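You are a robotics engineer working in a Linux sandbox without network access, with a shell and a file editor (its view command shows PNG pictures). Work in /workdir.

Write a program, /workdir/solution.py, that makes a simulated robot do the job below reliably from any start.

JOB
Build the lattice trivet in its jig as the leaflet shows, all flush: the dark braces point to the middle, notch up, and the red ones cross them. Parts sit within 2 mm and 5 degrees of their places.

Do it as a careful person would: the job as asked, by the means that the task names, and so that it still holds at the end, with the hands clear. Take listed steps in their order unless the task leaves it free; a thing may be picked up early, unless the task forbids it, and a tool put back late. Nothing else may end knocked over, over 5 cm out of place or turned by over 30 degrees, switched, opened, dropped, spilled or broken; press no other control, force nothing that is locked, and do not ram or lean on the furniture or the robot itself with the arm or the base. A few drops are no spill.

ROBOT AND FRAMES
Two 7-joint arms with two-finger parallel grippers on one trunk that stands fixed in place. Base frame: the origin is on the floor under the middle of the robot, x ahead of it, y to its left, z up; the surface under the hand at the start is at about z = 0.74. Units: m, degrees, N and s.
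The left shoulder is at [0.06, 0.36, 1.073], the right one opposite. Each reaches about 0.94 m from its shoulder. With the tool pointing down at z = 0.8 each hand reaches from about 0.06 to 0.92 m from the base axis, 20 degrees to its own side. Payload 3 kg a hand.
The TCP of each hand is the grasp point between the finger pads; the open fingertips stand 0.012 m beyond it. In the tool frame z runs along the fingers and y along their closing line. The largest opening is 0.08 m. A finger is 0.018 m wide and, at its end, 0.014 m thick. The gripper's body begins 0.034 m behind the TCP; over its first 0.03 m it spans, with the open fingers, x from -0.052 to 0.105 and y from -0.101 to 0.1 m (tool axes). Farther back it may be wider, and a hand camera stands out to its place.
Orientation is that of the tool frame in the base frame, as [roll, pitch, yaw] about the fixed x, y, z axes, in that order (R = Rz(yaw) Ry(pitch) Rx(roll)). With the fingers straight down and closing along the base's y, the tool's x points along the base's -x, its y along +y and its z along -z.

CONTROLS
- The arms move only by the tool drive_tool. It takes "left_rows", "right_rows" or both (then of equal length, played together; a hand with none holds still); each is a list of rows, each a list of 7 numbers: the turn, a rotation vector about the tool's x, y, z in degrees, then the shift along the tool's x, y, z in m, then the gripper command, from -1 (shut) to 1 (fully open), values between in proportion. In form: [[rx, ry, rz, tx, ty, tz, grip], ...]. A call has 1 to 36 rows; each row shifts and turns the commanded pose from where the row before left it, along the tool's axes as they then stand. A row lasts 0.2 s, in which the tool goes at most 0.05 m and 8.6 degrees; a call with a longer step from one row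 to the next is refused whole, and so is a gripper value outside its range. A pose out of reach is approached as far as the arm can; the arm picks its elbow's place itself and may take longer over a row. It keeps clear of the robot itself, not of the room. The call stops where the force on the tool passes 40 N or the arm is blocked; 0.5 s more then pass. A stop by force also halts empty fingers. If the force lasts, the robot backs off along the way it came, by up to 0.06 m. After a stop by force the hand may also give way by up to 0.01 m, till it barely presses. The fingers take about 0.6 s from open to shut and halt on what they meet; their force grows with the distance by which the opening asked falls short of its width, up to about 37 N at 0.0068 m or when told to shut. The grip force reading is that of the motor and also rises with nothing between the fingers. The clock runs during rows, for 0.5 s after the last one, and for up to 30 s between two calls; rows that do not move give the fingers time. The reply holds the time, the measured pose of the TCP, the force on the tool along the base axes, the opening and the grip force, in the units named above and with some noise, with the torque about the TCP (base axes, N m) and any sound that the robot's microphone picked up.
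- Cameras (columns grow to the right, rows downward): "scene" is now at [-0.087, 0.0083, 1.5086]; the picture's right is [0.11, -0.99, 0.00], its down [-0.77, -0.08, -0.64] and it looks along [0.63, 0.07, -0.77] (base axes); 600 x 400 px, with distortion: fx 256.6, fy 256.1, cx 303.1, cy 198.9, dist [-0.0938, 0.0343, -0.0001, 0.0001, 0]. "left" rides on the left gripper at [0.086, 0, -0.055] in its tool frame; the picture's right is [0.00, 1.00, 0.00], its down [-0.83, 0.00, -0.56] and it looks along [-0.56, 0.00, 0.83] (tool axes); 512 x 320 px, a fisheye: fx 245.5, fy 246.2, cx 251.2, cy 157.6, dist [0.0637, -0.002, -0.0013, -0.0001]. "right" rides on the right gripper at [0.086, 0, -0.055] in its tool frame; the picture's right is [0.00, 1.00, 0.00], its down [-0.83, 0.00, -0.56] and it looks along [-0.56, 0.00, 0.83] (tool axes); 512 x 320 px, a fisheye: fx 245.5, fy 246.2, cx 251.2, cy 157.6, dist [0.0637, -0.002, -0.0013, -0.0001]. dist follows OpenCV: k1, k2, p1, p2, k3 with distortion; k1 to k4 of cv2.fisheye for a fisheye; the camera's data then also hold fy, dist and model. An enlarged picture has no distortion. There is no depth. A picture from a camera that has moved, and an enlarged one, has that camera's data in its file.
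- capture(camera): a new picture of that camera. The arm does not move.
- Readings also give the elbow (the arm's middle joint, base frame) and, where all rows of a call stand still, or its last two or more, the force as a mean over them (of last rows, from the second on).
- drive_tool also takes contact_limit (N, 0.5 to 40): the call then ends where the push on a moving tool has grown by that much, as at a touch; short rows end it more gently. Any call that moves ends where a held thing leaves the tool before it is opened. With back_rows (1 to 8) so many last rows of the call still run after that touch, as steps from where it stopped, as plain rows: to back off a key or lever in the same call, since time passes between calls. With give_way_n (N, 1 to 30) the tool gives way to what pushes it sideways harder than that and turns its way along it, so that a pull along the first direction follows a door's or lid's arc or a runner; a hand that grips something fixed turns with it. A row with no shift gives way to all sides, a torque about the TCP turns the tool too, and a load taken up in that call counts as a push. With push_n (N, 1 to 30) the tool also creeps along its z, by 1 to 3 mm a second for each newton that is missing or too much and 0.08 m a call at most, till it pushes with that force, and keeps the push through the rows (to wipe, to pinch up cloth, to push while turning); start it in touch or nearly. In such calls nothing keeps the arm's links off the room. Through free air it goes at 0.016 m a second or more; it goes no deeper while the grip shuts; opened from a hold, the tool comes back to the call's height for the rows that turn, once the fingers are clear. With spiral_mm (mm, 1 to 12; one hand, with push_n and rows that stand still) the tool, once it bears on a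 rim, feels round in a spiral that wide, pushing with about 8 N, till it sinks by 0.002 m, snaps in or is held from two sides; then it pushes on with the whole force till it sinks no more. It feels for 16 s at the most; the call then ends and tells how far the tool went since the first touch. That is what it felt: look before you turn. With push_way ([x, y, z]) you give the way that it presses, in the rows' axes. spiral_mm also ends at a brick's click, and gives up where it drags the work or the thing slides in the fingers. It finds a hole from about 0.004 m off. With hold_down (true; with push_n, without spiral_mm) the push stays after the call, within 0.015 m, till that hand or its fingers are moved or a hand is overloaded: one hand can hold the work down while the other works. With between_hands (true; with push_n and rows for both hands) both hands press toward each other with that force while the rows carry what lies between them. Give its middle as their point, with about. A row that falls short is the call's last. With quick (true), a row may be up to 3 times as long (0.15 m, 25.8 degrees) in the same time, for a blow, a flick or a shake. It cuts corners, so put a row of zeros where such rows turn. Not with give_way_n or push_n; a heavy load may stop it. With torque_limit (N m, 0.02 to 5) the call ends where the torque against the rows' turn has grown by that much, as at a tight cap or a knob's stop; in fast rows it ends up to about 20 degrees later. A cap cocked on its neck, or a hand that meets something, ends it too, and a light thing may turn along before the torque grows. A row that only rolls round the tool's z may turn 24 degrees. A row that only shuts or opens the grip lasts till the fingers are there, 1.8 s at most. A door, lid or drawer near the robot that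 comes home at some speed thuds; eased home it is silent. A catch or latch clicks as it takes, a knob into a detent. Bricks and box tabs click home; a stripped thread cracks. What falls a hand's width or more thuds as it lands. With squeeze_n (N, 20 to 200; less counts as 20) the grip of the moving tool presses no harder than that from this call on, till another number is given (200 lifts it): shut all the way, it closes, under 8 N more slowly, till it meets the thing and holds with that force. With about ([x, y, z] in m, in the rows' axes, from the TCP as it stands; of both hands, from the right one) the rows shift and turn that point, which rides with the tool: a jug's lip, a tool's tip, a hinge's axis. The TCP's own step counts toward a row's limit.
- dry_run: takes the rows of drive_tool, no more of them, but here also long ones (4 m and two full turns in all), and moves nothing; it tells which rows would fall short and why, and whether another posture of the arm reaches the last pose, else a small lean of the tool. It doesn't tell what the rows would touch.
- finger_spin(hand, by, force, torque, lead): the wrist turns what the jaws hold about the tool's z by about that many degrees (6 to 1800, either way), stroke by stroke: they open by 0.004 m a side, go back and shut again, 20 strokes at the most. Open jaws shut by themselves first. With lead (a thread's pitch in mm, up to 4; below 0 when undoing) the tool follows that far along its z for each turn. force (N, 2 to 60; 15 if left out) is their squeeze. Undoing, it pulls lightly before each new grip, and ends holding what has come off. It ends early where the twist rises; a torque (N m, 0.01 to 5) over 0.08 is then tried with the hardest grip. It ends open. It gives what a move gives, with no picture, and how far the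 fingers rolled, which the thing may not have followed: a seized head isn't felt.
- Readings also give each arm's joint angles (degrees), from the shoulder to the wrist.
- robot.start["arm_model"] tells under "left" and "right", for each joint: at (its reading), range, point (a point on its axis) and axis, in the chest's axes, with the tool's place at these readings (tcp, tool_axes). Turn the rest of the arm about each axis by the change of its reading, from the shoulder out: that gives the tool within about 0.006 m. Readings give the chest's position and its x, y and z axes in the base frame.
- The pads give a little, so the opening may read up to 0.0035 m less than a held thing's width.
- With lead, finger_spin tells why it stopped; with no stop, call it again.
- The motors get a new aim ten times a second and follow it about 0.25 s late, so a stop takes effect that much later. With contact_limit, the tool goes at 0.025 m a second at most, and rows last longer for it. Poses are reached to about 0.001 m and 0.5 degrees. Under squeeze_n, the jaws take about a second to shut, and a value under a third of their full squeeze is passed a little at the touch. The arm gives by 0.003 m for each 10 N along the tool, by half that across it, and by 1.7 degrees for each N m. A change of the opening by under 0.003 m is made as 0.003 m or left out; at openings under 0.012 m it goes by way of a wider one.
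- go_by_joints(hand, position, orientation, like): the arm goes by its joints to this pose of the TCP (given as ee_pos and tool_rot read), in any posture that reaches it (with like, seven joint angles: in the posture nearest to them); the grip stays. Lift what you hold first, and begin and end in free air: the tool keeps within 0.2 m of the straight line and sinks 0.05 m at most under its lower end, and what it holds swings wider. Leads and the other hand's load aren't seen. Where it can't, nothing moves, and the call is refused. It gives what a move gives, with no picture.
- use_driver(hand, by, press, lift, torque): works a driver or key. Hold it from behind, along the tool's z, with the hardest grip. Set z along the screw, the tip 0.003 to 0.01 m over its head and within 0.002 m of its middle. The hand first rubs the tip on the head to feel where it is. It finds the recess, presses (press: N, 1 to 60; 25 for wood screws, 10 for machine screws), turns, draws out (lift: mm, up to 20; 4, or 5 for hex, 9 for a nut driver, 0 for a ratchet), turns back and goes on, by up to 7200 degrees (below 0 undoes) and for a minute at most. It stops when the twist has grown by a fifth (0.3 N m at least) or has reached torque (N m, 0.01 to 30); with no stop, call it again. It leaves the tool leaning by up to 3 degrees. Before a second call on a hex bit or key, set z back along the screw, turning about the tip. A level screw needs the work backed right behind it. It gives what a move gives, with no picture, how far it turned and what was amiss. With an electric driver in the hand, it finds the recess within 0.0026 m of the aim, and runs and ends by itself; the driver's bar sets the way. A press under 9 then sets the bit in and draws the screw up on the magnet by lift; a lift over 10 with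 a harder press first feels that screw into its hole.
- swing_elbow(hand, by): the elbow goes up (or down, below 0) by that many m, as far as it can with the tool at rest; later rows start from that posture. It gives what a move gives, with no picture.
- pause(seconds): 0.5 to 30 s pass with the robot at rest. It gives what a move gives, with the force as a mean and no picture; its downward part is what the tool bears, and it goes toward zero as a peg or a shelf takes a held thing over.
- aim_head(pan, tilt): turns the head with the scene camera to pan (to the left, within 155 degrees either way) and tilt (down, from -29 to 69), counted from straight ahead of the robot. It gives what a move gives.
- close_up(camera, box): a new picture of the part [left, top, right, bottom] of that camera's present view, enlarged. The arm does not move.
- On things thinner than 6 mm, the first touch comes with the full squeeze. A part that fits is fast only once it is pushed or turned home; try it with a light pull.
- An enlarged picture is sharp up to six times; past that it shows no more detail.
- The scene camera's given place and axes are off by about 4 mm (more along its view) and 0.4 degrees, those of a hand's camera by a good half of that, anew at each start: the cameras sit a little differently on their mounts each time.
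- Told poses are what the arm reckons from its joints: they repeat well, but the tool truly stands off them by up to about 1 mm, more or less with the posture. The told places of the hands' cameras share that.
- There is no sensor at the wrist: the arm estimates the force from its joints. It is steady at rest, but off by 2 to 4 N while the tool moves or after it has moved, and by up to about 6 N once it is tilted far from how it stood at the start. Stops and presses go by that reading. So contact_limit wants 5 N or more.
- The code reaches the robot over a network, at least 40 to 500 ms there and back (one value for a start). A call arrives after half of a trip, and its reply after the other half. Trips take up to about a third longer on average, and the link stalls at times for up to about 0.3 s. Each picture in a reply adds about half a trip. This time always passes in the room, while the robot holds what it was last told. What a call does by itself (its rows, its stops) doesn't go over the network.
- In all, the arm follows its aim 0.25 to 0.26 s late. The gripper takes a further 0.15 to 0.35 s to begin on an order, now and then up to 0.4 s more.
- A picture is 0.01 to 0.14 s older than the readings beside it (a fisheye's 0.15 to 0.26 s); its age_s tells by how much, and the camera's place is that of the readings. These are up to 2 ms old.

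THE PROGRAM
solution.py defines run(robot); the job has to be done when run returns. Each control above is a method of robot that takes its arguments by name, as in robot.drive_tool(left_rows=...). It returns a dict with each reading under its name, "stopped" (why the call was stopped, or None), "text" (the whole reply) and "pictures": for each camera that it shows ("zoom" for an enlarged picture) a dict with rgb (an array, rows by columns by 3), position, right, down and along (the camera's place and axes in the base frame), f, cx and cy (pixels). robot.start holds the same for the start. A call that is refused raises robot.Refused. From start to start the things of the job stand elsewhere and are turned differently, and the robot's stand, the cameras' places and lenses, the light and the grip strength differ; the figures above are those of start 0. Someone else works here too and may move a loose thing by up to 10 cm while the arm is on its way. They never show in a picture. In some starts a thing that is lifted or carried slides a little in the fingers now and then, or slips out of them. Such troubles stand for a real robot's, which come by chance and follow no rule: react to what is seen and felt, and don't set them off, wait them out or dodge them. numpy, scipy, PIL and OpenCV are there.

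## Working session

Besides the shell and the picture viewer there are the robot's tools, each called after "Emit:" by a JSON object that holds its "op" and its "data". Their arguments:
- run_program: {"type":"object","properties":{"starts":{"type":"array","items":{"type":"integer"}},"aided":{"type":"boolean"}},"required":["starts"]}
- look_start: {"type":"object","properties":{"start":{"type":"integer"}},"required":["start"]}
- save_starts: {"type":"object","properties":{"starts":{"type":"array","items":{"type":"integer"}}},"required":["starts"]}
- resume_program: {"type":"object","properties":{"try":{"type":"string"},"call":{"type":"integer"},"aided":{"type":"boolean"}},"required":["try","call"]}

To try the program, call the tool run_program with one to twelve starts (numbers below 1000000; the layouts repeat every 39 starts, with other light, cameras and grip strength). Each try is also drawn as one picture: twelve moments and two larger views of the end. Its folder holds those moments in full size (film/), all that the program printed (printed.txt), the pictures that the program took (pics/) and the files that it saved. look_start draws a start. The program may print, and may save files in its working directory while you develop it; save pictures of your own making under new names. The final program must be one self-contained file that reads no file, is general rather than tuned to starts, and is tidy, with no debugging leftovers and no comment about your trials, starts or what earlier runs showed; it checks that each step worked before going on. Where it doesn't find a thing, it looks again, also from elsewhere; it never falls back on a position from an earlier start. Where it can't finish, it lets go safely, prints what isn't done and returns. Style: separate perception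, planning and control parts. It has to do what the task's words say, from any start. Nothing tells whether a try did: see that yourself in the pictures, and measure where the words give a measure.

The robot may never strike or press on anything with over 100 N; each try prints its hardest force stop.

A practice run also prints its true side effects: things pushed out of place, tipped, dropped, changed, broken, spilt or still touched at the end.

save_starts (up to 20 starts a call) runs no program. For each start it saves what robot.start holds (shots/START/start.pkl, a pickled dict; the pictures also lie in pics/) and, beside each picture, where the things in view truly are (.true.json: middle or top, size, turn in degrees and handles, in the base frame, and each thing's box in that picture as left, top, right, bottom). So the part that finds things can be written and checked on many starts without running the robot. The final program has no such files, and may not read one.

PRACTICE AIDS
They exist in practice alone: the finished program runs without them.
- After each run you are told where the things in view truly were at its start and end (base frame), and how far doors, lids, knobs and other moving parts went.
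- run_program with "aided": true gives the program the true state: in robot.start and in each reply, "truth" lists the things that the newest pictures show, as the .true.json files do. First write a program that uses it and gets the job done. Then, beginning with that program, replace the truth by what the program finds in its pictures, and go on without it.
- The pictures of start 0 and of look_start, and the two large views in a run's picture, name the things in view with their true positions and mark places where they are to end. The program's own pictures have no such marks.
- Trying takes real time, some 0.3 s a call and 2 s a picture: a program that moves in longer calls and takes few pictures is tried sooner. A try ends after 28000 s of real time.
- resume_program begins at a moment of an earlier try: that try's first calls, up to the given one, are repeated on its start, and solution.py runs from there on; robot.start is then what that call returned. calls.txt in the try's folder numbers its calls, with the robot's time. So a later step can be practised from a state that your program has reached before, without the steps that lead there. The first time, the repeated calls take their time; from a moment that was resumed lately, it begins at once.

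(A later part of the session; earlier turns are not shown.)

```bash
cd /workdir && cat src/c_finding.py
```

```text
# ------------------------------------------------------------------------------------------------
# Perception: finding things on the table
# ------------------------------------------------------------------------------------------------

class Overhead:
    """A picture redrawn from above, as if all that it shows lay at one height."""

    def __init__(self, view, origin, half_size, cell):
        self.view, self.origin, self.cell = view, origin, cell
        self.points = grid(span(half_size[0], cell), span(half_size[1], cell), 0)
        self.shape = len(span(half_size[0], cell)), len(span(half_size[1], cell))
        self.pixels = view.project(apply(origin, self.points))
        self.known = self.shown = view.shows(self.pixels).reshape(self.shape)
        tones = lookup(view.tones(0.7), self.pixels).reshape(*self.shape, 3)
        self.tones = tones - self._table_tone(tones)

    def _table_tone(self, tones):
        """The tone of the bare table at each cell; light and lens tint it unevenly."""
        grey = self.known & (norm(tones[..., 1:], axis=2) < 0.6)
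        table = np.median(tones[grey], axis=0) if grey.any() else np.zeros(3)
        for tolerance in (0.3, 0.2):
            bare = (self.known & (norm(tones - table, axis=2) < tolerance)).astype(np.float32)[..., None]
            sums = cv2.blur(np.dstack([tones * bare, bare]), (round(0.15 / self.cell),) * 2)
            table = (sums[..., :3] + 0.02 * table) / (sums[..., 3:] + 0.02)
        return table

    def hide(self, bodies, material):
        """Leaves out the cells that show one of these bodies, unless something of the material covers it."""
        covers = {}
        for body in bodies:
            for own, corners in zip(body.solid.materials, body.solid.corners):
                outline = cv2.convexHull(self.view.project(apply(body.pose, corners)).round().astype(np.int32))
                cv2.fillConvexPoly(covers.setdefault(own, np.zeros(self.view.rgb.shape[:2], np.uint8)), outline, 1)
        self.known = self.shown.copy()
        for own, cover in covers.items():
            free = lookup(cv2.dilate(cover, np.ones((3, 3))), self.pixels).reshape(self.shape) == 0
            if own not in (None, "paper"):
                free |= self.unlikeness(material) < self.unlikeness(own) - 0.05
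            self.known &= free

    def unlikeness(self, material):
        return norm((self.tones - TONES[material] - (SIDE_SHADE / 3, 0, 0)) * (0.7, 1, 1), axis=2)

    def likeness(self, material):
        """From 0 to 1, how much each cell has the colour of a material."""
        light, hue = self.tones[..., 0], self.tones[..., 1:]
        if material == "paper":
            alike = np.clip(light / 0.3, 0, 1) * np.exp(-(norm(hue, axis=2) / 0.35) ** 2)
        else:
            own = TONES[material]
            amount = hue @ own[1:] / (own[1:] @ own[1:])
            stray = norm(hue - amount[..., None] * own[1:], axis=2)
            alike = np.clip(2 * amount - 0.3, 0, 1) * np.exp(-(stray / (0.15 + 0.3 * norm(hue, axis=2))) ** 2)
            alike *= np.clip(2.5 - 3 * np.abs(light - own[0] - SIDE_SHADE / 3), 0, 1)
        return (alike * self.known).astype(np.float32)

    def match(self, patches, yaws):
        """The best score and yaw at each cell for a pattern of (material, weight, middle, size) patches."""
        layers = {material: self.likeness(material) for material in {patch[0] for patch in patches}}
        steps = span(max(norm(np.abs(middle) + np.divide(size, 2)) for _, _, middle, size in patches), self.cell)
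        offsets = grid(steps, steps, 0)
        best, best_yaw = np.full(self.shape, -np.inf), np.zeros(self.shape)
        for yaw in yaws:
            local, kernels = apply(turn(yaw=-yaw), offsets)[:, :2], dict.fromkeys(layers, 0)
            for material, weight, middle, size in patches:
                inside = np.clip((np.divide(size, 2) - np.abs(local - middle)) / self.cell + 0.5, 0, 1).prod(1)
                kernels[material] += weight * inside.reshape(len(steps), -1) / inside.sum()
            score = sum(cv2.filter2D(layers[material], -1, kernel, borderType=cv2.BORDER_CONSTANT)
                        for material, kernel in kernels.items())
            best_yaw[score > best] = yaw
            best = np.maximum(best, score)
        return best.ravel(), best_yaw.ravel()

    def pose_at(self, index, yaw):
        return self.origin @ shift(*self.points[index]) @ turn(yaw=yaw)


def stitch(pictures):
    """One picture out of enlarged tiles that a camera took without moving."""
    focal = np.mean([picture["f"] for picture in pictures])
    corners = np.vstack([(np.array([(0, 0), picture["rgb"].shape[1::-1]]) - [picture["cx"], picture["cy"]])
                         * focal / picture["f"] for picture in pictures])
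    centre, size = -corners.min(0), np.ptp(corners, axis=0).astype(int)
    total = np.zeros((size[1], size[0], 4), np.float32)
    for picture in pictures:
        rows, columns = picture["rgb"].shape[:2]
        feather = np.outer(np.bartlett(rows), np.bartlett(columns))[..., None] ** 2
        zoom = focal / picture["f"]
        warp = np.c_[np.eye(2) * zoom, centre - zoom * np.array([picture["cx"], picture["cy"]])]
        total += cv2.warpAffine(np.dstack([picture["rgb"] * feather, feather]), warp, tuple(size))
    rgb = np.where(total[..., 3:] > 0, total[..., :3] / np.maximum(total[..., 3:], 1e-20), 90)
    return dict(pictures[0], rgb=rgb, f=focal, cx=centre[0], cy=centre[1])


def level(across, yaw, height=0.0, tilt=0.0):
    """The doubt about a thing that stands on a level surface."""
    return across, across, height, tilt, tilt, yaw


def find_jig(view, table_height):
    overhead = Overhead(view, shift(0.65, 0, table_height + BASE_HEIGHT * MM), (0.35, 0.5), 4 * MM)
    patches = [("blue", 0.5, (0, 0), (0.24, 0.2))] + [("rail", 0.25, (0, y), (0.24, 0.024)) for y in (-0.116, 0.116)]
    score, yaw = overhead.match(patches, span(90, 3))
    jig = Frame(overhead.pose_at(score.argmax(), yaw[score.argmax()]), solid=JIG)
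    search(view, jig, [jig], jig, nudges(span(8, 2), span(8, 2), yaw=span(3, 1)), blur=3)
    fit([view], [jig], [jig], {jig: level(5, 2, height=3)}, reaches=(8, 5, 3))
    return jig if score.max() > 0.5 and support(view, jig, [jig]) > 0.4 else None


def find_table_edge(view, table, yaw):
    """How far from its origin, in that direction, the wooden band round the table lies."""
    overhead = Overhead(view, table @ turn(yaw=yaw) @ shift(0.5), (0.3, 0.45), 3 * MM)
    warmth = overhead.tones[..., 1:] @ TONES["rail"][1:] * overhead.known
    ridge = np.median(warmth - ndimage.median_filter(warmth, (13, 1)), axis=1)
    return 0.5 + span(0.3, overhead.cell)[(ridge > 0.6 * ridge.max()).argmax()]


def find_leaflet(view, table, jig):
    """The leaflet, found by its lower edge behind the jig."""
    overhead = Overhead(view, table @ shift(0.17), (0.13, 0.45), 3 * MM)
    patches = [("paper", 1, (0.012, 0), (0.024, 0.42)), ("paper", -1, (-0.008, 0), (0.016, 0.42))]
    patches += [("paper", -0.25, (0.012, y), (0.024, 0.02)) for y in (-0.225, 0.225)]
    score, yaw = overhead.match(patches, span(20, 2))
    leaflet = Frame(overhead.pose_at(score.argmax(), yaw[score.argmax()]), solid=LEAFLET)
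    search(view, leaflet, [jig, leaflet], leaflet, nudges(span(8, 1), span(16, 1), yaw=span(2, 0.5)))
    fit([view], [leaflet], [jig, leaflet], {leaflet: level(4, 1)})
    return leaflet if score.max() > 0.4 else None


class Part(Frame):
    """A bar or a brace, with the support that it last had. It is inspected once a hand camera has seen it."""

    def __init__(self, kind, local, parent=None):
        super().__init__(local, parent, kind.solid)
        self.kind, self.support, self.inspected = kind, 1.0, False
        self.spine = grid(span(kind.length / 2 - 2 * MM, 4 * MM), 0, 0)

    @property
    def stance(self):
        """How far it is rolled about its length: NOTCH_UP, NOTCH_DOWN or, on a side, 90 or 270."""
        return round(np.degrees(np.arctan2(self.pose[2, 1], self.pose[2, 2])) / 90) % 4 * 90

    @property
    def spot(self):
        """The frame under its middle, on what it rests on."""
        return self.pose @ inv(resting(self.kind, self.stance))

    def gaps(self, other):
        """How far each point of its spine lies outside another body."""
        return other.solid.distance(apply(inv(other.pose) @ self.pose, self.spine))


def standing_height(kind, stance):
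    return HEIGHT * MM * abs(np.cos(np.radians(stance))) + kind.width * abs(np.sin(np.radians(stance)))


def resting(kind, stance):
    """The pose of a part above the spot that it rests on."""
    return shift(z=standing_height(kind, stance) / 2) @ turn(roll=stance)


def upright_stance(view, part):
    """The stance of a part that stands upright, going by whether its top is broken by notches."""
    contrasts = []
    for notch in part.kind.notches:
        points = apply(part.spot @ shift(notch), grid((-12, 12, -2, 0, 2), 0, HEIGHT) * MM)
        if view.sees(points).all():
            tones = lookup(view.tones(1), view.project(points)) * (1, 0.5, 0.5)
            contrasts.append(norm(tones[2:] - tones[:2].mean(0), axis=1).max())
    if not contrasts:
        return part.stance
    return NOTCH_UP if np.median(contrasts) > 0.2 else NOTCH_DOWN


def around(spot, kind, slack=10):
    """Spots that keep the ends of a part within about slack mm of where they are on this one, which comes first."""
    swing = np.degrees(slack * MM / kind.length)
    spots = spot @ nudges(span(slack, slack / 6), span(slack, slack / 8), yaw=span(swing, swing / 4))
    return np.roll(spots, -(len(spots) // 2), axis=0)


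def on_top(spots, kind, bodies):
    """Spots on the table, raised and tilted as a part over each of them would lie on the bodies."""
    middle, heights = 150, np.zeros((300, 300), np.float32)
    pieces = [apply(inv(spots[0]) @ body.pose, corners) / MM for body in bodies for corners in body.solid.corners]
    for corners in sorted(pieces, key=lambda corners: corners[:, 2].max()):
        outline = cv2.convexHull((corners[:, :2] + middle).round().astype(np.int32))
        cv2.fillConvexPoly(heights, outline, corners[:, 2].max())
    along = span(kind.length / 2 - 3 * MM, 3 * MM)
    under = lookup(heights, apply(inv(spots[0]) @ spots, grid(along, 0, 0))[..., :2] / MM + middle)
    # It comes to rest at the slope that brings its middle lowest.
    slopes = span(0.04, MM) / kind.length
    lowest = (under[:, None] - np.outer(slopes, along / MM).astype(np.float32)).max(2)
    best = (lowest + np.abs(slopes)).argmin(1)
    steps = np.zeros((len(spots), 6))
    steps[:, 2], steps[:, 4] = lowest[np.arange(len(spots)), best], -np.degrees(np.arctan(slopes[best]))
    return spots @ twist(steps)


def streaks(overhead, kind):
    """Spots, the best first, where a streak of a part's colour and length lies."""
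    colour, length = kind.colour, kind.length
    patches = [(colour, 1, (0, 0), (length, 0.008))]
    patches += [(colour, -0.2, (0, side * 0.017), (length, 0.006)) for side in (1, -1)]
    patches += [(colour, -0.1, (side * (length / 2 + 0.014), 0), (0.012, 0.008)) for side in (1, -1)]
    score, yaw = overhead.match(patches, np.arange(-90, 90, 0.45 / length))
    while score.max() > 0.25:
        best = score.argmax()
        yield overhead.pose_at(best, yaw[best])
        near = apply(turn(yaw=-yaw[best]), overhead.points - overhead.points[best])
        score[(np.abs(near[:, 0]) < 0.85 * length) & (np.abs(near[:, 1]) < 0.014)] = 0


ARM_DOUBT, HEAD_DOUBT = (0.7, 0.7, 0.7, 0.15, 0.15, 0.15), (6, 6, 8, 0.4, 0.4, 0.4)
CLEARLY_SEEN, SEEN, GONE = 0.75, 0.55, 0.3


class Scene:
    """What is known of the table and the things on it."""

    def __init__(self, jig):
        self.jig = jig
        self.lattice = Frame(np.eye(4), jig)
        self.leaflet = self.wall = self.middle = self.half_size = None
        self.loose, self.built, self.failed_poses = [], {}, []
        self.awaited = None

    @property
    def table(self):
        return self.jig.pose @ shift(z=-BASE_HEIGHT * MM)

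    def parts(self, without=None):
        return [part for part in [*self.built.values(), *self.loose] if part is not without]

    def bodies(self, without=None):
        return [self.jig, self.leaflet] + self.parts(without)

    def missing(self, kind):
        return kind.count - sum(part.kind is kind for part in self.parts())

    def is_stray(self, part):
        """Whether a part lies on or against something, and not flat on the table."""
        corners = grid(part.spine[[0, -1], 0], (-0.02, 0.02), 0)
        return apply(inv(self.table) @ part.spot, corners)[:, 2].max() > 3 * MM

    def find_table(self, view):
        far, left, near, right = (find_table_edge(view, self.table, yaw) for yaw in (0, 90, 180, 270))
        self.wall = Frame(self.table @ shift(far), solid=WALL)
        self.middle = self.table @ shift((far - near) / 2, (left - right) / 2)
        self.half_size = np.array([far + near, left + right]) / 2 - 0.02

    def is_over_table(self, points, margin=0.0):
        return (np.abs(apply(inv(self.middle), points)[..., :2]) < self.half_size - margin).all((-1, -2))

    def align(self, view, frame, doubt):
        """Corrects a frame that the camera rides on by the jig, as far as that is in view."""
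        fit([view], [self.jig], self.bodies(), {frame: doubt}, reaches=(8, 5, 3))

    def fits(self, view, kind, spots, posture, without):
        """Parts fitted near the spots, starting from a posture over them, each with its merit."""
        blur = max(1.5, round(0.8 * MM * view.focal / norm(spots[0][:3, 3] - view.camera.pose[:3, 3])))
        foot = Frame(spots[0])
        part = Part(kind, posture, foot)
        bodies = self.bodies(without) + [part]
        search(view, part, bodies, foot, inv(spots[0]) @ spots, blur)
        if self.is_stray(part):
            search(view, part, bodies, foot, nudges(span(kind.length / MM / 6, 1.5), span(1, 0.5)), blur)
        for free, doubt in enumerate((level(2, 2, height=0.5), (2, 2, 4, 15, 3, 2))):
            fit([view], [part], bodies, {foot: doubt}, reaches=(2 * blur + 2 * free, 2 * blur, 2))
            seen = Part(kind, part.pose)
            seen.support, detail = Outline(view, part, bodies).agreement()
            yield seen.support + detail / 25 - 0.1 * free, seen
            if not self.is_stray(part):
                return

    def settle(self, view, kind, spots, likely, without=None):
        """The part, near one of the spots and in any stance, that suits the picture best."""
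        def ranked():
            return [seen for merit, seen in sorted(tries, key=lambda each: -each[0] - 0.08 * (each[1].stance in likely))]

        tries = []
        for stance in (NOTCH_UP, NOTCH_DOWN, 90, 270):
            tries += self.fits(view, kind, spots, resting(kind, stance), without)
        # On other things a part may also lean, or hang on them by its notches.
        if self.is_stray(ranked()[0]):
            hanging = shift(z=-NOTCH_DEPTH * MM) @ resting(kind, NOTCH_DOWN)
            tries += self.fits(view, kind, spots, hanging, without)
            for stance in range(45, 360, 90):
                tries += [(merit - 0.05, seen) for merit, seen in self.fits(view, kind, spots, resting(kind, stance), without)]
        best = ranked()[0]
        stance = best.stance if best.stance % 180 else upright_stance(view, best)
        return next((seen for seen in ranked() if seen.stance == stance), best)

    def guesses(self, overhead, kind, suspects):
        """Sets of spots to try for a part: along the streaks of its colour, and over the suspects."""
        overhead.hide(self.bodies() + overhead.view.blockers, kind.colour)
        for spot in itertools.islice(streaks(overhead, kind), self.missing(kind) + 3):
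            spot[2, 3] = self.table[2, 3]
            yield on_top(around(spot, kind), kind, [self.jig] + self.parts())
        for suspect in suspects:
            if suspect.kind is kind and self.missing(kind):
                tilt = np.degrees(HEIGHT * MM / kind.length)
                yield suspect.spot @ nudges((0, -2, 2), z=np.arange(0, 18, 2), pitch=np.r_[0:6, -5:0] * tilt / 5)

    def is_plausible(self, view, part):
        """Whether a newly seen part lies over the table and in sight, and neither in nor right before another."""
        def clashes(other):
            return np.mean(part.gaps(other) < 0) > 0.3 or view.covers(other, [part]) < 0.3 * view.covers(other)

        return (self.is_over_table(apply(part.pose, part.spine)) and view.covers(part, self.loose) > 0.55
                and not any(map(clashes, self.parts())))

    def credit(self, part):
        """How far to believe in a part; the edges of the lattice easily mimic a stray one."""
        return part.support + 0.2 * part.inspected - 0.4 * self.is_stray(part)

    def find_loose_parts(self, view, middle, half_size, inspecting=False):
        """Looks anew for the loose parts that a view shows round a point of the table, the clearest first."""
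        overhead = Overhead(view, middle @ shift(z=12 * MM), half_size, 2 * MM)
        trusted = [part for part in self.loose if part.inspected and not inspecting]
        suspects = list(filter(None, [*filter(self.is_stray, self.loose), self.awaited]))
        self.loose = [part for part in self.loose if view.covers(part) < 0.9]
        for needed, kind in itertools.product((CLEARLY_SEEN, SEEN), KINDS):
            for spots in self.guesses(overhead, kind, suspects):
                part = self.settle(view, kind, spots, kind.stances)
                if part.support > needed and self.is_plausible(view, part):
                    part.inspected = inspecting
                    same = [old for old in trusted if old.kind is kind and part.gaps(old).max() < 4 * MM]
                    self.loose.append(same[0] if same else part)
                if self.missing(kind) < 0:
                    alike = [each for each in self.loose if each.kind is kind]
                    self.loose.remove(min(alike, key=self.credit))

    def check_built(self, view):
        """Forgets the built parts that a view shows to be gone, and names those that seem to stand proud."""
        proud = []
        for name, part in list(self.built.items()):
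            seat, ends = part.local, apply(part.pose, part.spine[[0, -1]])
            fit([view], [part], self.bodies(), {part: (0.5, 0.3, 2, 0.5, 0.15 / part.kind.length, 0.2)})
            if support(view, part, self.bodies()) < GONE and view.covers(part, self.loose) > 0.4:
                del self.built[name]
            elif (apply(part.pose, part.spine[[0, -1]]) - ends)[:, 2].max() > 1.5 * MM:
                proud.append(name)
            part.local = seat
        return proud

    def measure_hold(self, view, tool, load):
        """The held part's pose in the tool and its support; the same fit corrects the tool and the lattice."""
        grip = Frame(np.eye(4), tool)
        held = Part(load.kind, load.local, grip)
        bodies = self.bodies() + [held]
        steady, slid = (0.7, 0.3, 0.35, 0.5, 0.35, 0.3), (1, 0.3, 1, 0.5, 1, 0.3)
        # Seen end on, a part shows its tilt poorly; so it is taken to have stayed unless it clearly slid.
        fit([view], [held], bodies, {grip: steady})
        stayed = support(view, held, bodies)
        search(view, held, bodies, grip, nudges(x=span(6, 1), z=span(4, 1), pitch=span(8, 1)))
        fit([view], [held], bodies, {grip: slid})
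        if support(view, held, bodies) < stayed + 0.08:
            grip.local = np.eye(4)
        near = [part for part in self.built.values() if view.covers(part) > 0]
        seats = [part.local for part in near]
        self.lattice.local = np.eye(4)
        doubts = {tool: ARM_DOUBT, grip: steady, **{part: level(0.25, 0.1) for part in near}}
        if len(self.built) >= len(LINES):
            doubts[self.lattice] = level(0.4, 0.15)
        fit([view], [held, self.jig] + near, bodies, doubts, reaches=(8, 5, 3, 2))
        share = support(view, held, bodies)
        for part, seat in zip(near, seats):
            part.local = seat
        return grip.local @ load.local, share

    def clearance(self, poses, points, without=None):
        """How near the points (x, y, z, radius), moved by any of the poses, come to anything; 0.02 m at most."""
        moved = apply(np.reshape(poses, (-1, 4, 4)), points[:, :3]).reshape(-1, 3)
        radii = np.resize(points[:, 3], len(moved))
        least = min(0.02, (moved[:, 2] - radii).min() - self.table[2, 3])
        # The leaflet's slope is known only roughly, so it gets a wider berth in front.
        for body in self.bodies(without) + [self.wall, Frame(shift(-3.5 * MM), self.leaflet, LEAFLET)]:
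            local = apply(inv(body.pose), moved)
            near = ((local > body.solid.low - 0.025) & (local < body.solid.high + 0.025)).all(1)
            least = (body.solid.distance(local[near]) - radii[near]).min(initial=least)
        return least
```

```bash
cd /workdir && cat src/a_geometry.py src/b_vision.py
```

```text
"""Builds the lattice trivet in its jig.

Perception fits models of the jig and the parts to edges in the pictures. Planning picks a hand
and a grip that reach both a part and its place. Control carries the part there, lines it up in
the hand camera, seats it and checks it. Lengths are in m and angles in degrees; poses are 4 x 4.
"""
import contextlib
import itertools
from collections import namedtuple

import cv2
import numpy as np
from numpy.linalg import inv, norm
from scipy import ndimage
from scipy.spatial import ConvexHull
from scipy.spatial.transform import Rotation

# ------------------------------------------------------------------------------------------------
# Geometry and models
# ------------------------------------------------------------------------------------------------

MM = 1e-3


def shift(x=0.0, y=0.0, z=0.0):
    pose = np.eye(4)
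    pose[:3, 3] = x, y, z
    return pose


def turn(roll=0.0, pitch=0.0, yaw=0.0):
    pose = np.eye(4)
    pose[:3, :3] = Rotation.from_euler("xyz", [roll, pitch, yaw], degrees=True).as_matrix()
    return pose


def twist(steps):
    """Poses from rows of a shift in mm and a rotation vector in degrees."""
    steps = np.asarray(steps, float)
    poses = np.tile(np.eye(4), steps.shape[:-1] + (1, 1))
    poses[..., :3, 3] = steps[..., :3] * MM
    poses[..., :3, :3] = Rotation.from_rotvec(steps[..., 3:], degrees=True).as_matrix()
    return poses


def untwist(pose):
    return np.r_[pose[:3, 3] / MM, Rotation.from_matrix(pose[:3, :3]).as_rotvec(degrees=True)]


def apply(pose, points):
    """Points moved by a pose, or by each of a stack of poses."""
    points = np.asarray(points, float)
    moved = points @ np.swapaxes(pose[..., :3, :3], -1, -2)
    return moved + (pose[:3, 3] if pose.ndim == 2 else pose[:, None, :3, 3])


def heading(pose):
    return np.degrees(np.arctan2(pose[1, 0], pose[0, 0]))


def grid(*axes):
    return np.array(list(itertools.product(*[np.atleast_1d(axis) for axis in axes])), float)


def span(half, step):
    return np.arange(-round(half / step), round(half / step) + 1) * step


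def nudges(x=0, y=0, z=0, roll=0, pitch=0, yaw=0):
    """The poses for every combination of these shifts (mm) and turns."""
    return twist(grid(x, y, z, roll, pitch, yaw))


class Solid:
    """A shape made of convex pieces, each a material and its corners in mm."""

    def __init__(self, pieces):
        self.materials = [material for material, _ in pieces]
        self.corners = [np.array(corners) * MM for _, corners in pieces]
        hulls = [ConvexHull(corners) for corners in self.corners]
        planes = [np.unique(hull.equations.round(7), axis=0) for hull in hulls]
        most = max(map(len, planes))
        self.planes = np.array([np.resize(piece, (most, 4)) for piece in planes])
        # A face that other pieces of its material stand over, as in a notch, gets half the light.
        alike = [np.vstack([corners for material, corners in pieces if material == own]) for own in self.materials]
        self.light = np.array([1 - 0.5 * (corners * MM @ piece[:, :3].T + piece[:, 3] > MM).any(0)
                               for corners, piece in zip(alike, self.planes)])
        self.edges = np.array([
            hull.points[np.delete(hull.simplices[face], corner)]
            for hull in hulls for (face, corner), other in np.ndenumerate(hull.neighbors)
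            if face < other and hull.equations[face, :3] @ hull.equations[other, :3] < 0.999])
        self.low, self.high = self.edges.min((0, 1)), self.edges.max((0, 1))

    def distance(self, points):
        """How far the points lie outside the shape; never more than the true distance."""
        sides = np.einsum("...k,pqk->...pq", points, self.planes[..., :3]) + self.planes[..., 3]
        return sides.max(-1).min(-1)


class Frame:
    """A pose that may ride on another frame and may carry a solid."""

    def __init__(self, local, parent=None, solid=None):
        self.local, self.parent, self.solid = local, parent, solid

    @property
    def pose(self):
        return self.local if self.parent is None else self.parent.pose @ self.local

    def rides_on(self, other):
        return self is other or (self.parent is not None and self.parent.rides_on(other))


# Sizes in mm. A part has its origin in its middle, x along its length and z toward its notches.
HEIGHT, PITCH, NOTCH_DEPTH, RAIL_HEIGHT, BASE_HEIGHT = 17.0, 62.0, 8.6, 7.0, 12.0
LINES = np.array([-1.5, -0.5, 0.5, 1.5]) * PITCH
FINGERTIP = 12.2
TABLE_HEIGHT = 0.74


def notch_wall(x, side, half_width):
    """Corners of a notch's chamfered wall at x, with the wood on the given side of it."""
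    top, sides = HEIGHT / 2, (-half_width, half_width)
    return np.vstack([grid(x, sides, (top - NOTCH_DEPTH, top - 1.6)), grid(x + side, sides, top)])


def bar_solid():
    top, bed, sides = HEIGHT / 2, HEIGHT / 2 - NOTCH_DEPTH, (-4, 4)
    starts = [grid(-113, sides, (bed, top))] + [notch_wall(x + 4.2, 1, 4) for x in LINES]
    ends = [notch_wall(x - 4.2, -1, 4) for x in LINES] + [grid(113, sides, (bed, top))]
    teeth = [np.vstack(tooth) for tooth in zip(starts, ends)]
    return Solid([("pale", piece) for piece in [grid((-113, 113), sides, (-top, bed))] + teeth])


def brace_solid(material):
    top, bed, sides = HEIGHT / 2, HEIGHT / 2 - NOTCH_DEPTH, (-3.5, 3.5)
    half = np.vstack([notch_wall(3.7, 1, 3.5), grid(3.7, sides, -top), grid(34.2, sides, (-top, top)),
                      grid(36.4, 0, (-top, top)), grid(37.7, 0, (1.4 - top, top - 1.4))])
    pieces = [half, half * [-1, 1, 1], grid((-3.7, 3.7), sides, (-top, bed))]
    return Solid([(material, piece) for piece in pieces])


def jig_solid():
    """The jig has its origin in the middle of its floor and its rails along x."""
    pieces = [("blue", grid((-124, 124), (-132, 132), (-BASE_HEIGHT, 0)))]
    teeth = zip(np.r_[-120, LINES + 4.6], np.r_[LINES - 4.6, 120])
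    rail = [grid(tooth, (102, 113.6), (0, RAIL_HEIGHT)) for tooth in teeth]
    rail.append(grid((-120, 120), (113.6, 130), (0, RAIL_HEIGHT)))
    return Solid(pieces + [("rail", piece * [1, side, 1]) for piece in rail for side in (1, -1)])


def fingers_solid(opening):
    """The room that the two fingers and the palm take up, in the tool frame."""
    y = opening / MM / 2
    pad = grid((-10.5, 10.5), (y, y + 16), (-11, FINGERTIP + 1))
    stem = np.vstack([grid((-11, 11), (y, y + 17), -9), grid((-13, 13), (y, y + 28), -40)])
    palm = grid((-22, 22), (-100, 100), (-70, -33))
    return Solid([(None, palm)] + [(None, piece * [1, side, 1]) for piece in (pad, stem) for side in (1, -1)])


NOTCH_UP, NOTCH_DOWN = 0, 180
Kind = namedtuple("Kind", "name count colour solid length width notches stances")
BAR = Kind("bar", 8, "pale", bar_solid(), 226 * MM, 8 * MM, LINES * MM, (NOTCH_UP, NOTCH_DOWN))
DARK = Kind("dark brace", 4, "dark", brace_solid("dark"), 75.4 * MM, 7 * MM, [0], (NOTCH_UP,))
RED = Kind("red brace", 4, "red", brace_solid("red"), 75.4 * MM, 7 * MM, [0], (NOTCH_DOWN,))
KINDS = RED, BAR, DARK
JIG = jig_solid()
# The leaflet is a board that leans back over a flat foot; its origin is the middle of its lower edge.
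LEAFLET = Solid([("paper", np.vstack([grid((0, 3), (-211, 211), 0), grid((153, 156), (-211, 211), 255)])),
                 (None, grid((3, 195), (-211, 211), (0, 2)))])
WALL = Solid([(None, grid((0, 100), (-1000, 1000), (0, 1000)))])


# ------------------------------------------------------------------------------------------------
# Perception: fitting models to the edges in pictures
# ------------------------------------------------------------------------------------------------

# Colours are compared as tones: log brightness and two weighted log colour ratios.
TONE = np.array([[1 / 3, 1 / 3, 1 / 3], [2.0, -2.0, 0.0], [1.0, 1.0, -2.0]]).T
BLACK_LEVEL = 8.0
COLOURS = {"table": (85, 85, 87), "pale": (165, 150, 115), "rail": (165, 120, 80), "blue": (80, 105, 130),
           "dark": (72, 46, 34), "red": (130, 42, 42), "paper": (195, 193, 195), None: (np.nan,) * 3}
TONES = {name: np.log(np.add(rgb, BLACK_LEVEL) / np.add(COLOURS["table"], BLACK_LEVEL)) @ TONE
         for name, rgb in COLOURS.items()}
SIDE_SHADE = -0.6


def lookup(image, pixels, outside=0.0):
    flat = pixels.reshape(-1, 2).astype(np.float32)
    table = np.resize(flat, (len(flat) // 1024 + 1, 1024, 2))
    values = cv2.remap(image, table, None, cv2.INTER_LINEAR, borderValue=(outside,) * 4)
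    return values.reshape(-1, *image.shape[2:])[:len(flat)].reshape(pixels.shape[:-1] + image.shape[2:])


def camera_pose(picture):
    pose = shift(*picture["position"])
    axes = np.array([picture["right"], picture["down"], picture["along"]]).T
    pose[:3, :3] = Rotation.from_matrix(axes).as_matrix()
    return pose


class View:
    """An enlarged picture, the frame of its camera and what is known to block its sight."""

    def __init__(self, picture, camera, blockers=()):
        self.rgb = picture["rgb"].astype(np.float32) + BLACK_LEVEL
        self.focal, self.centre = picture["f"], np.array([picture["cx"], picture["cy"]])
        self.camera, self.blockers = camera, list(blockers)
        self._tones = {}

    def project(self, points):
        local = apply(inv(self.camera.pose), points)
        return self.focal * local[..., :2] / np.maximum(local[..., 2:], 1e-3) + self.centre

    def shows(self, pixels, margin=0):
        size = np.array(self.rgb.shape[1::-1])
        return ((pixels >= margin) & (pixels <= size - 1 - margin)).all(-1)

    def sees(self, points, others=()):
        """Which of the points lie in the picture, and not in line with a blocker or the others."""
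        pixels = self.project(points)
        return self.shows(pixels, 4) & np.isinf(self.render(pixels, list(others))[0])

    def covers(self, part, others=()):
        """The share of a part's length that it sees."""
        return self.sees(apply(part.pose, part.spine), others).mean()

    def tones(self, blur):
        if blur not in self._tones:
            self._tones[blur] = (np.log(cv2.GaussianBlur(self.rgb, (0, 0), blur)) @ TONE).astype(np.float32)
        return self._tones[blur]

    def render(self, pixels, bodies):
        """The depth and the tone that the bodies, on a grey table, would have at these pixels."""
        depth, tone = np.full(len(pixels), np.inf), np.zeros((len(pixels), 3))
        rays = np.c_[(pixels - self.centre) / self.focal, np.ones(len(pixels))]
        for body in bodies + self.blockers:
            solid, seen_from = body.solid, inv(body.pose) @ self.camera.pose
            origin, ways = seen_from[:3, 3], rays @ seen_from[:3, :3].T + 1e-12
            walls = (np.array([solid.low, solid.high])[:, None] - origin) / ways
            near = np.flatnonzero(walls.min(0).max(1) <= walls.max(0).min(1))
            slope = np.einsum("nk,pqk->npq", ways[near], solid.planes[..., :3])
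            reach = -(solid.planes[..., :3] @ origin + solid.planes[..., 3]) / slope
            entries = np.where(slope < 0, reach, -np.inf)
            entry, leave = entries.max(2), np.where(slope > 0, reach, np.inf).min(2)
            entry[(entry > leave) | (entry < 0)] = np.inf
            hit = np.flatnonzero(entry.min(1) < depth[near])
            piece = entry[hit].argmin(1)
            face = piece, entries[hit, piece].argmax(1)
            upward = solid.planes[face][:, :3] @ body.pose[2, :3] * solid.light[face]
            depth[near[hit]] = entry[hit, piece]
            tone[near[hit]] = np.array([TONES[material] for material in solid.materials])[piece]
            tone[near[hit], 0] += SIDE_SHADE * (1 - np.maximum(upward, 0))
        return depth, tone


class Outline:
    """Points on those edges of a body that a view should show, with the change of tone across."""

    def __init__(self, view, body, bodies, spacing=5):
        self.view, self.body = view, body
        edges = body.solid.edges
        ahead = apply(inv(view.camera.pose) @ body.pose, edges)[..., 2]
        size = norm(edges[:, 1] - edges[:, 0], axis=1) * view.focal / np.maximum(ahead.mean(1), 0.05)
        counts = np.ceil(size / spacing).astype(int)
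        edge = np.repeat(np.arange(len(edges)), counts)
        share = np.concatenate([(np.arange(count) + 0.5) / count for count in counts])
        along = edges[edge, 1] - edges[edge, 0]
        points = edges[edge, 0] + share[:, None] * along
        pixels = view.project(apply(body.pose, points))
        tangent = view.project(apply(body.pose, points + along * 1e-3)) - pixels
        across = tangent[:, ::-1] * [1, -1] / (norm(tangent, axis=1, keepdims=True) + 1e-12)
        inside = np.flatnonzero(view.shows(pixels, 6) & (norm(tangent, axis=1) > 3e-3))
        probes = pixels[inside] + np.multiply.outer([-2.5, -0.5, 0.5, 2.5], across[inside])
        depth, tone = view.render(probes.reshape(-1, 2), bodies)
        depth, tone = depth.reshape(4, -1), tone.reshape(4, -1, 3)
        own_depth = apply(inv(view.camera.pose) @ body.pose, points[inside])[:, 2]
        change, steps = tone[3] - tone[0], np.diff(tone, axis=0)
        # A narrow face beside an edge blurs it: such an edge shows that the body is there, but not just where.
        sharp = norm(steps[::2], axis=2).max(0) < 0.2
        blunt = (norm(steps[::2, :, 1:], axis=2).max(0) < 0.05) & (norm(change[:, 1:], axis=1) > 0.3)
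        clear = (depth[1:3].min(0) > own_depth * (1 - 3 / view.focal)) & (norm(change, axis=1) > 0.3) & (sharp | blunt)
        keep = inside[clear]
        self.points, self.across, self.sharp = points[keep], across[keep], sharp[clear]
        self.change = change[clear] / norm(change[clear], axis=1, keepdims=True)
        # Points on one edge share their errors, so a long edge counts less than its length.
        self.weight = 1 / np.sqrt(1 + np.bincount(edge[keep], minlength=len(edges))[edge[keep]] / 3)

    def pixels(self):
        return self.view.project(apply(self.body.pose, self.points))

    def measure(self, reach):
        """For each point, how many pixels away the matching edge lies, and how clear that is (0 to 1)."""
        offsets = span(reach + 3.5, 0.5)
        line = self.pixels()[:, None] + offsets[:, None] * self.across[:, None]
        along = (self.across[:, ::-1] * [1, -1])[:, None]
        # The power undoes most of the camera's gamma, which would shift each edge toward its dark side.
        light = sum(lookup(self.view.rgb, line + k * along, 90.0) ** 1.5 for k in (-1.5, 0, 1.5))
        slope = ndimage.gaussian_filter1d(light, 2.0, axis=1, order=1) * 2 / 1.5
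        slope /= ndimage.uniform_filter1d(light, 41, axis=1, mode="nearest")
        match = np.einsum("nok,nk->no", slope @ TONE, self.change)
        before, middle, after = match[:, 5:-7], match[:, 6:-6], match[:, 7:-5]
        clarity = np.clip((middle - 0.015) / 0.05, 0, 1) * (middle >= before) * (middle > after)
        nearness = np.exp(-0.5 * (offsets[6:-6] / reach) ** 2)
        best = np.arange(len(match)), (clarity * np.sqrt(np.abs(middle)) * nearness).argmax(1)
        bend = np.minimum(before[best] - 2 * middle[best] + after[best], -1e-9)
        fraction = np.clip(0.5 * (before[best] - after[best]) / bend, -1, 1)
        return offsets[6:-6][best[1]] + 0.5 * fraction, clarity[best]

    def agreement(self):
        """The share of the outline that the picture bears out, and how much its crosswise edges speak for it."""
        if len(self.points) < 6:
            return 0.0, 0.0
        offset, clarity = self.measure(2.0)
        borne_out = np.minimum(2 * clarity, 1) * np.exp(-(offset / np.where(self.sharp, 1.3, 3)) ** 2)
        lengthwise = self.view.project(apply(self.body.pose, self.points + [MM, 0, 0])) - self.pixels()
        crosswise = np.abs((lengthwise * self.across).sum(1)) > 0.6 * norm(lengthwise, axis=1)
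        return np.average(borne_out, weights=self.weight), (borne_out - 0.25) @ (self.weight * crosswise)

    def slopes(self, frame):
        """How many pixels each point moves across its edge for each mm and degree of a frame."""
        view = self.view
        sign = int(self.body.rides_on(frame)) - int(view.camera.rides_on(frame))
        to_camera = inv(view.camera.pose) @ frame.pose
        local = apply(inv(frame.pose) @ self.body.pose, self.points)
        seen = apply(to_camera, local)
        way = np.c_[self.across, -(self.across * seen[:, :2]).sum(1) / seen[:, 2]] * view.focal / seen[:, 2:]
        way = way @ to_camera[:3, :3]
        return sign * np.c_[way * MM, np.radians(np.cross(local, way))]


def search(view, body, bodies, frame, steps, blur=1.5):
    """Moves the frame that a body rides on by that one of the steps which suits the picture best."""
    outline = Outline(view, body, bodies, spacing=8)
    if len(outline.points) < 6:
        return
    tones = view.tones(blur)
    pixels = view.project(apply(frame.pose @ steps @ inv(frame.pose) @ body.pose, outline.points))
    rise = lookup(tones, pixels + blur * outline.across) - lookup(tones, pixels - blur * outline.across)
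    match = np.einsum("snk,nk->sn", rise, outline.change) * view.shows(pixels, 2 * blur)
    frame.local = frame.local @ steps[(np.tanh(match / 0.3) @ outline.weight).argmax()]


def fit(views, targets, bodies, doubts, reaches=(5, 3, 2)):
    """Adjusts frames until the edges of the targets lie on those in the views.

    doubts gives, for each frame that may move, how far it may be off: three lengths in mm and three
    angles. A tuple of frames moves as one. Edges are sought within each of the reaches (pixels) in turn.
    """
    groups = [key if isinstance(key, tuple) else (key,) for key in doubts]
    starts = {frame: frame.local for group in groups for frame in group}
    scale = np.concatenate([np.asarray(doubt, float) for doubt in doubts.values()])
    state = np.zeros(len(scale))
    for reach in reaches:
        outlines = [Outline(view, target, bodies) for view in views for target in targets]
        outlines = [outline for outline in outlines if len(outline.points)]
        if not outlines:
            return
        offset, clarity = np.hstack([outline.measure(reach) for outline in outlines])
        slopes = np.block([[sum(map(outline.slopes, group)) for group in groups] for outline in outlines]) * scale
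        weight = clarity * np.concatenate([outline.weight * (outline.sharp + 0.02) for outline in outlines]) / 0.5 ** 2
        step = np.zeros(len(scale))
        for width in np.geomspace(2 * reach, reach / 2, 8):
            weighted = slopes.T * weight / (1 + ((offset - slopes @ step) / width) ** 2) ** 2
            step = np.linalg.solve(weighted @ slopes + np.eye(len(scale)), weighted @ offset - state)
        state += step
        for group, change in zip(groups, (state * scale).reshape(-1, 6)):
            for frame in group:
                frame.local = starts[frame] @ twist(change)


def support(view, body, bodies):
    return Outline(view, body, bodies).agreement()[0]
```

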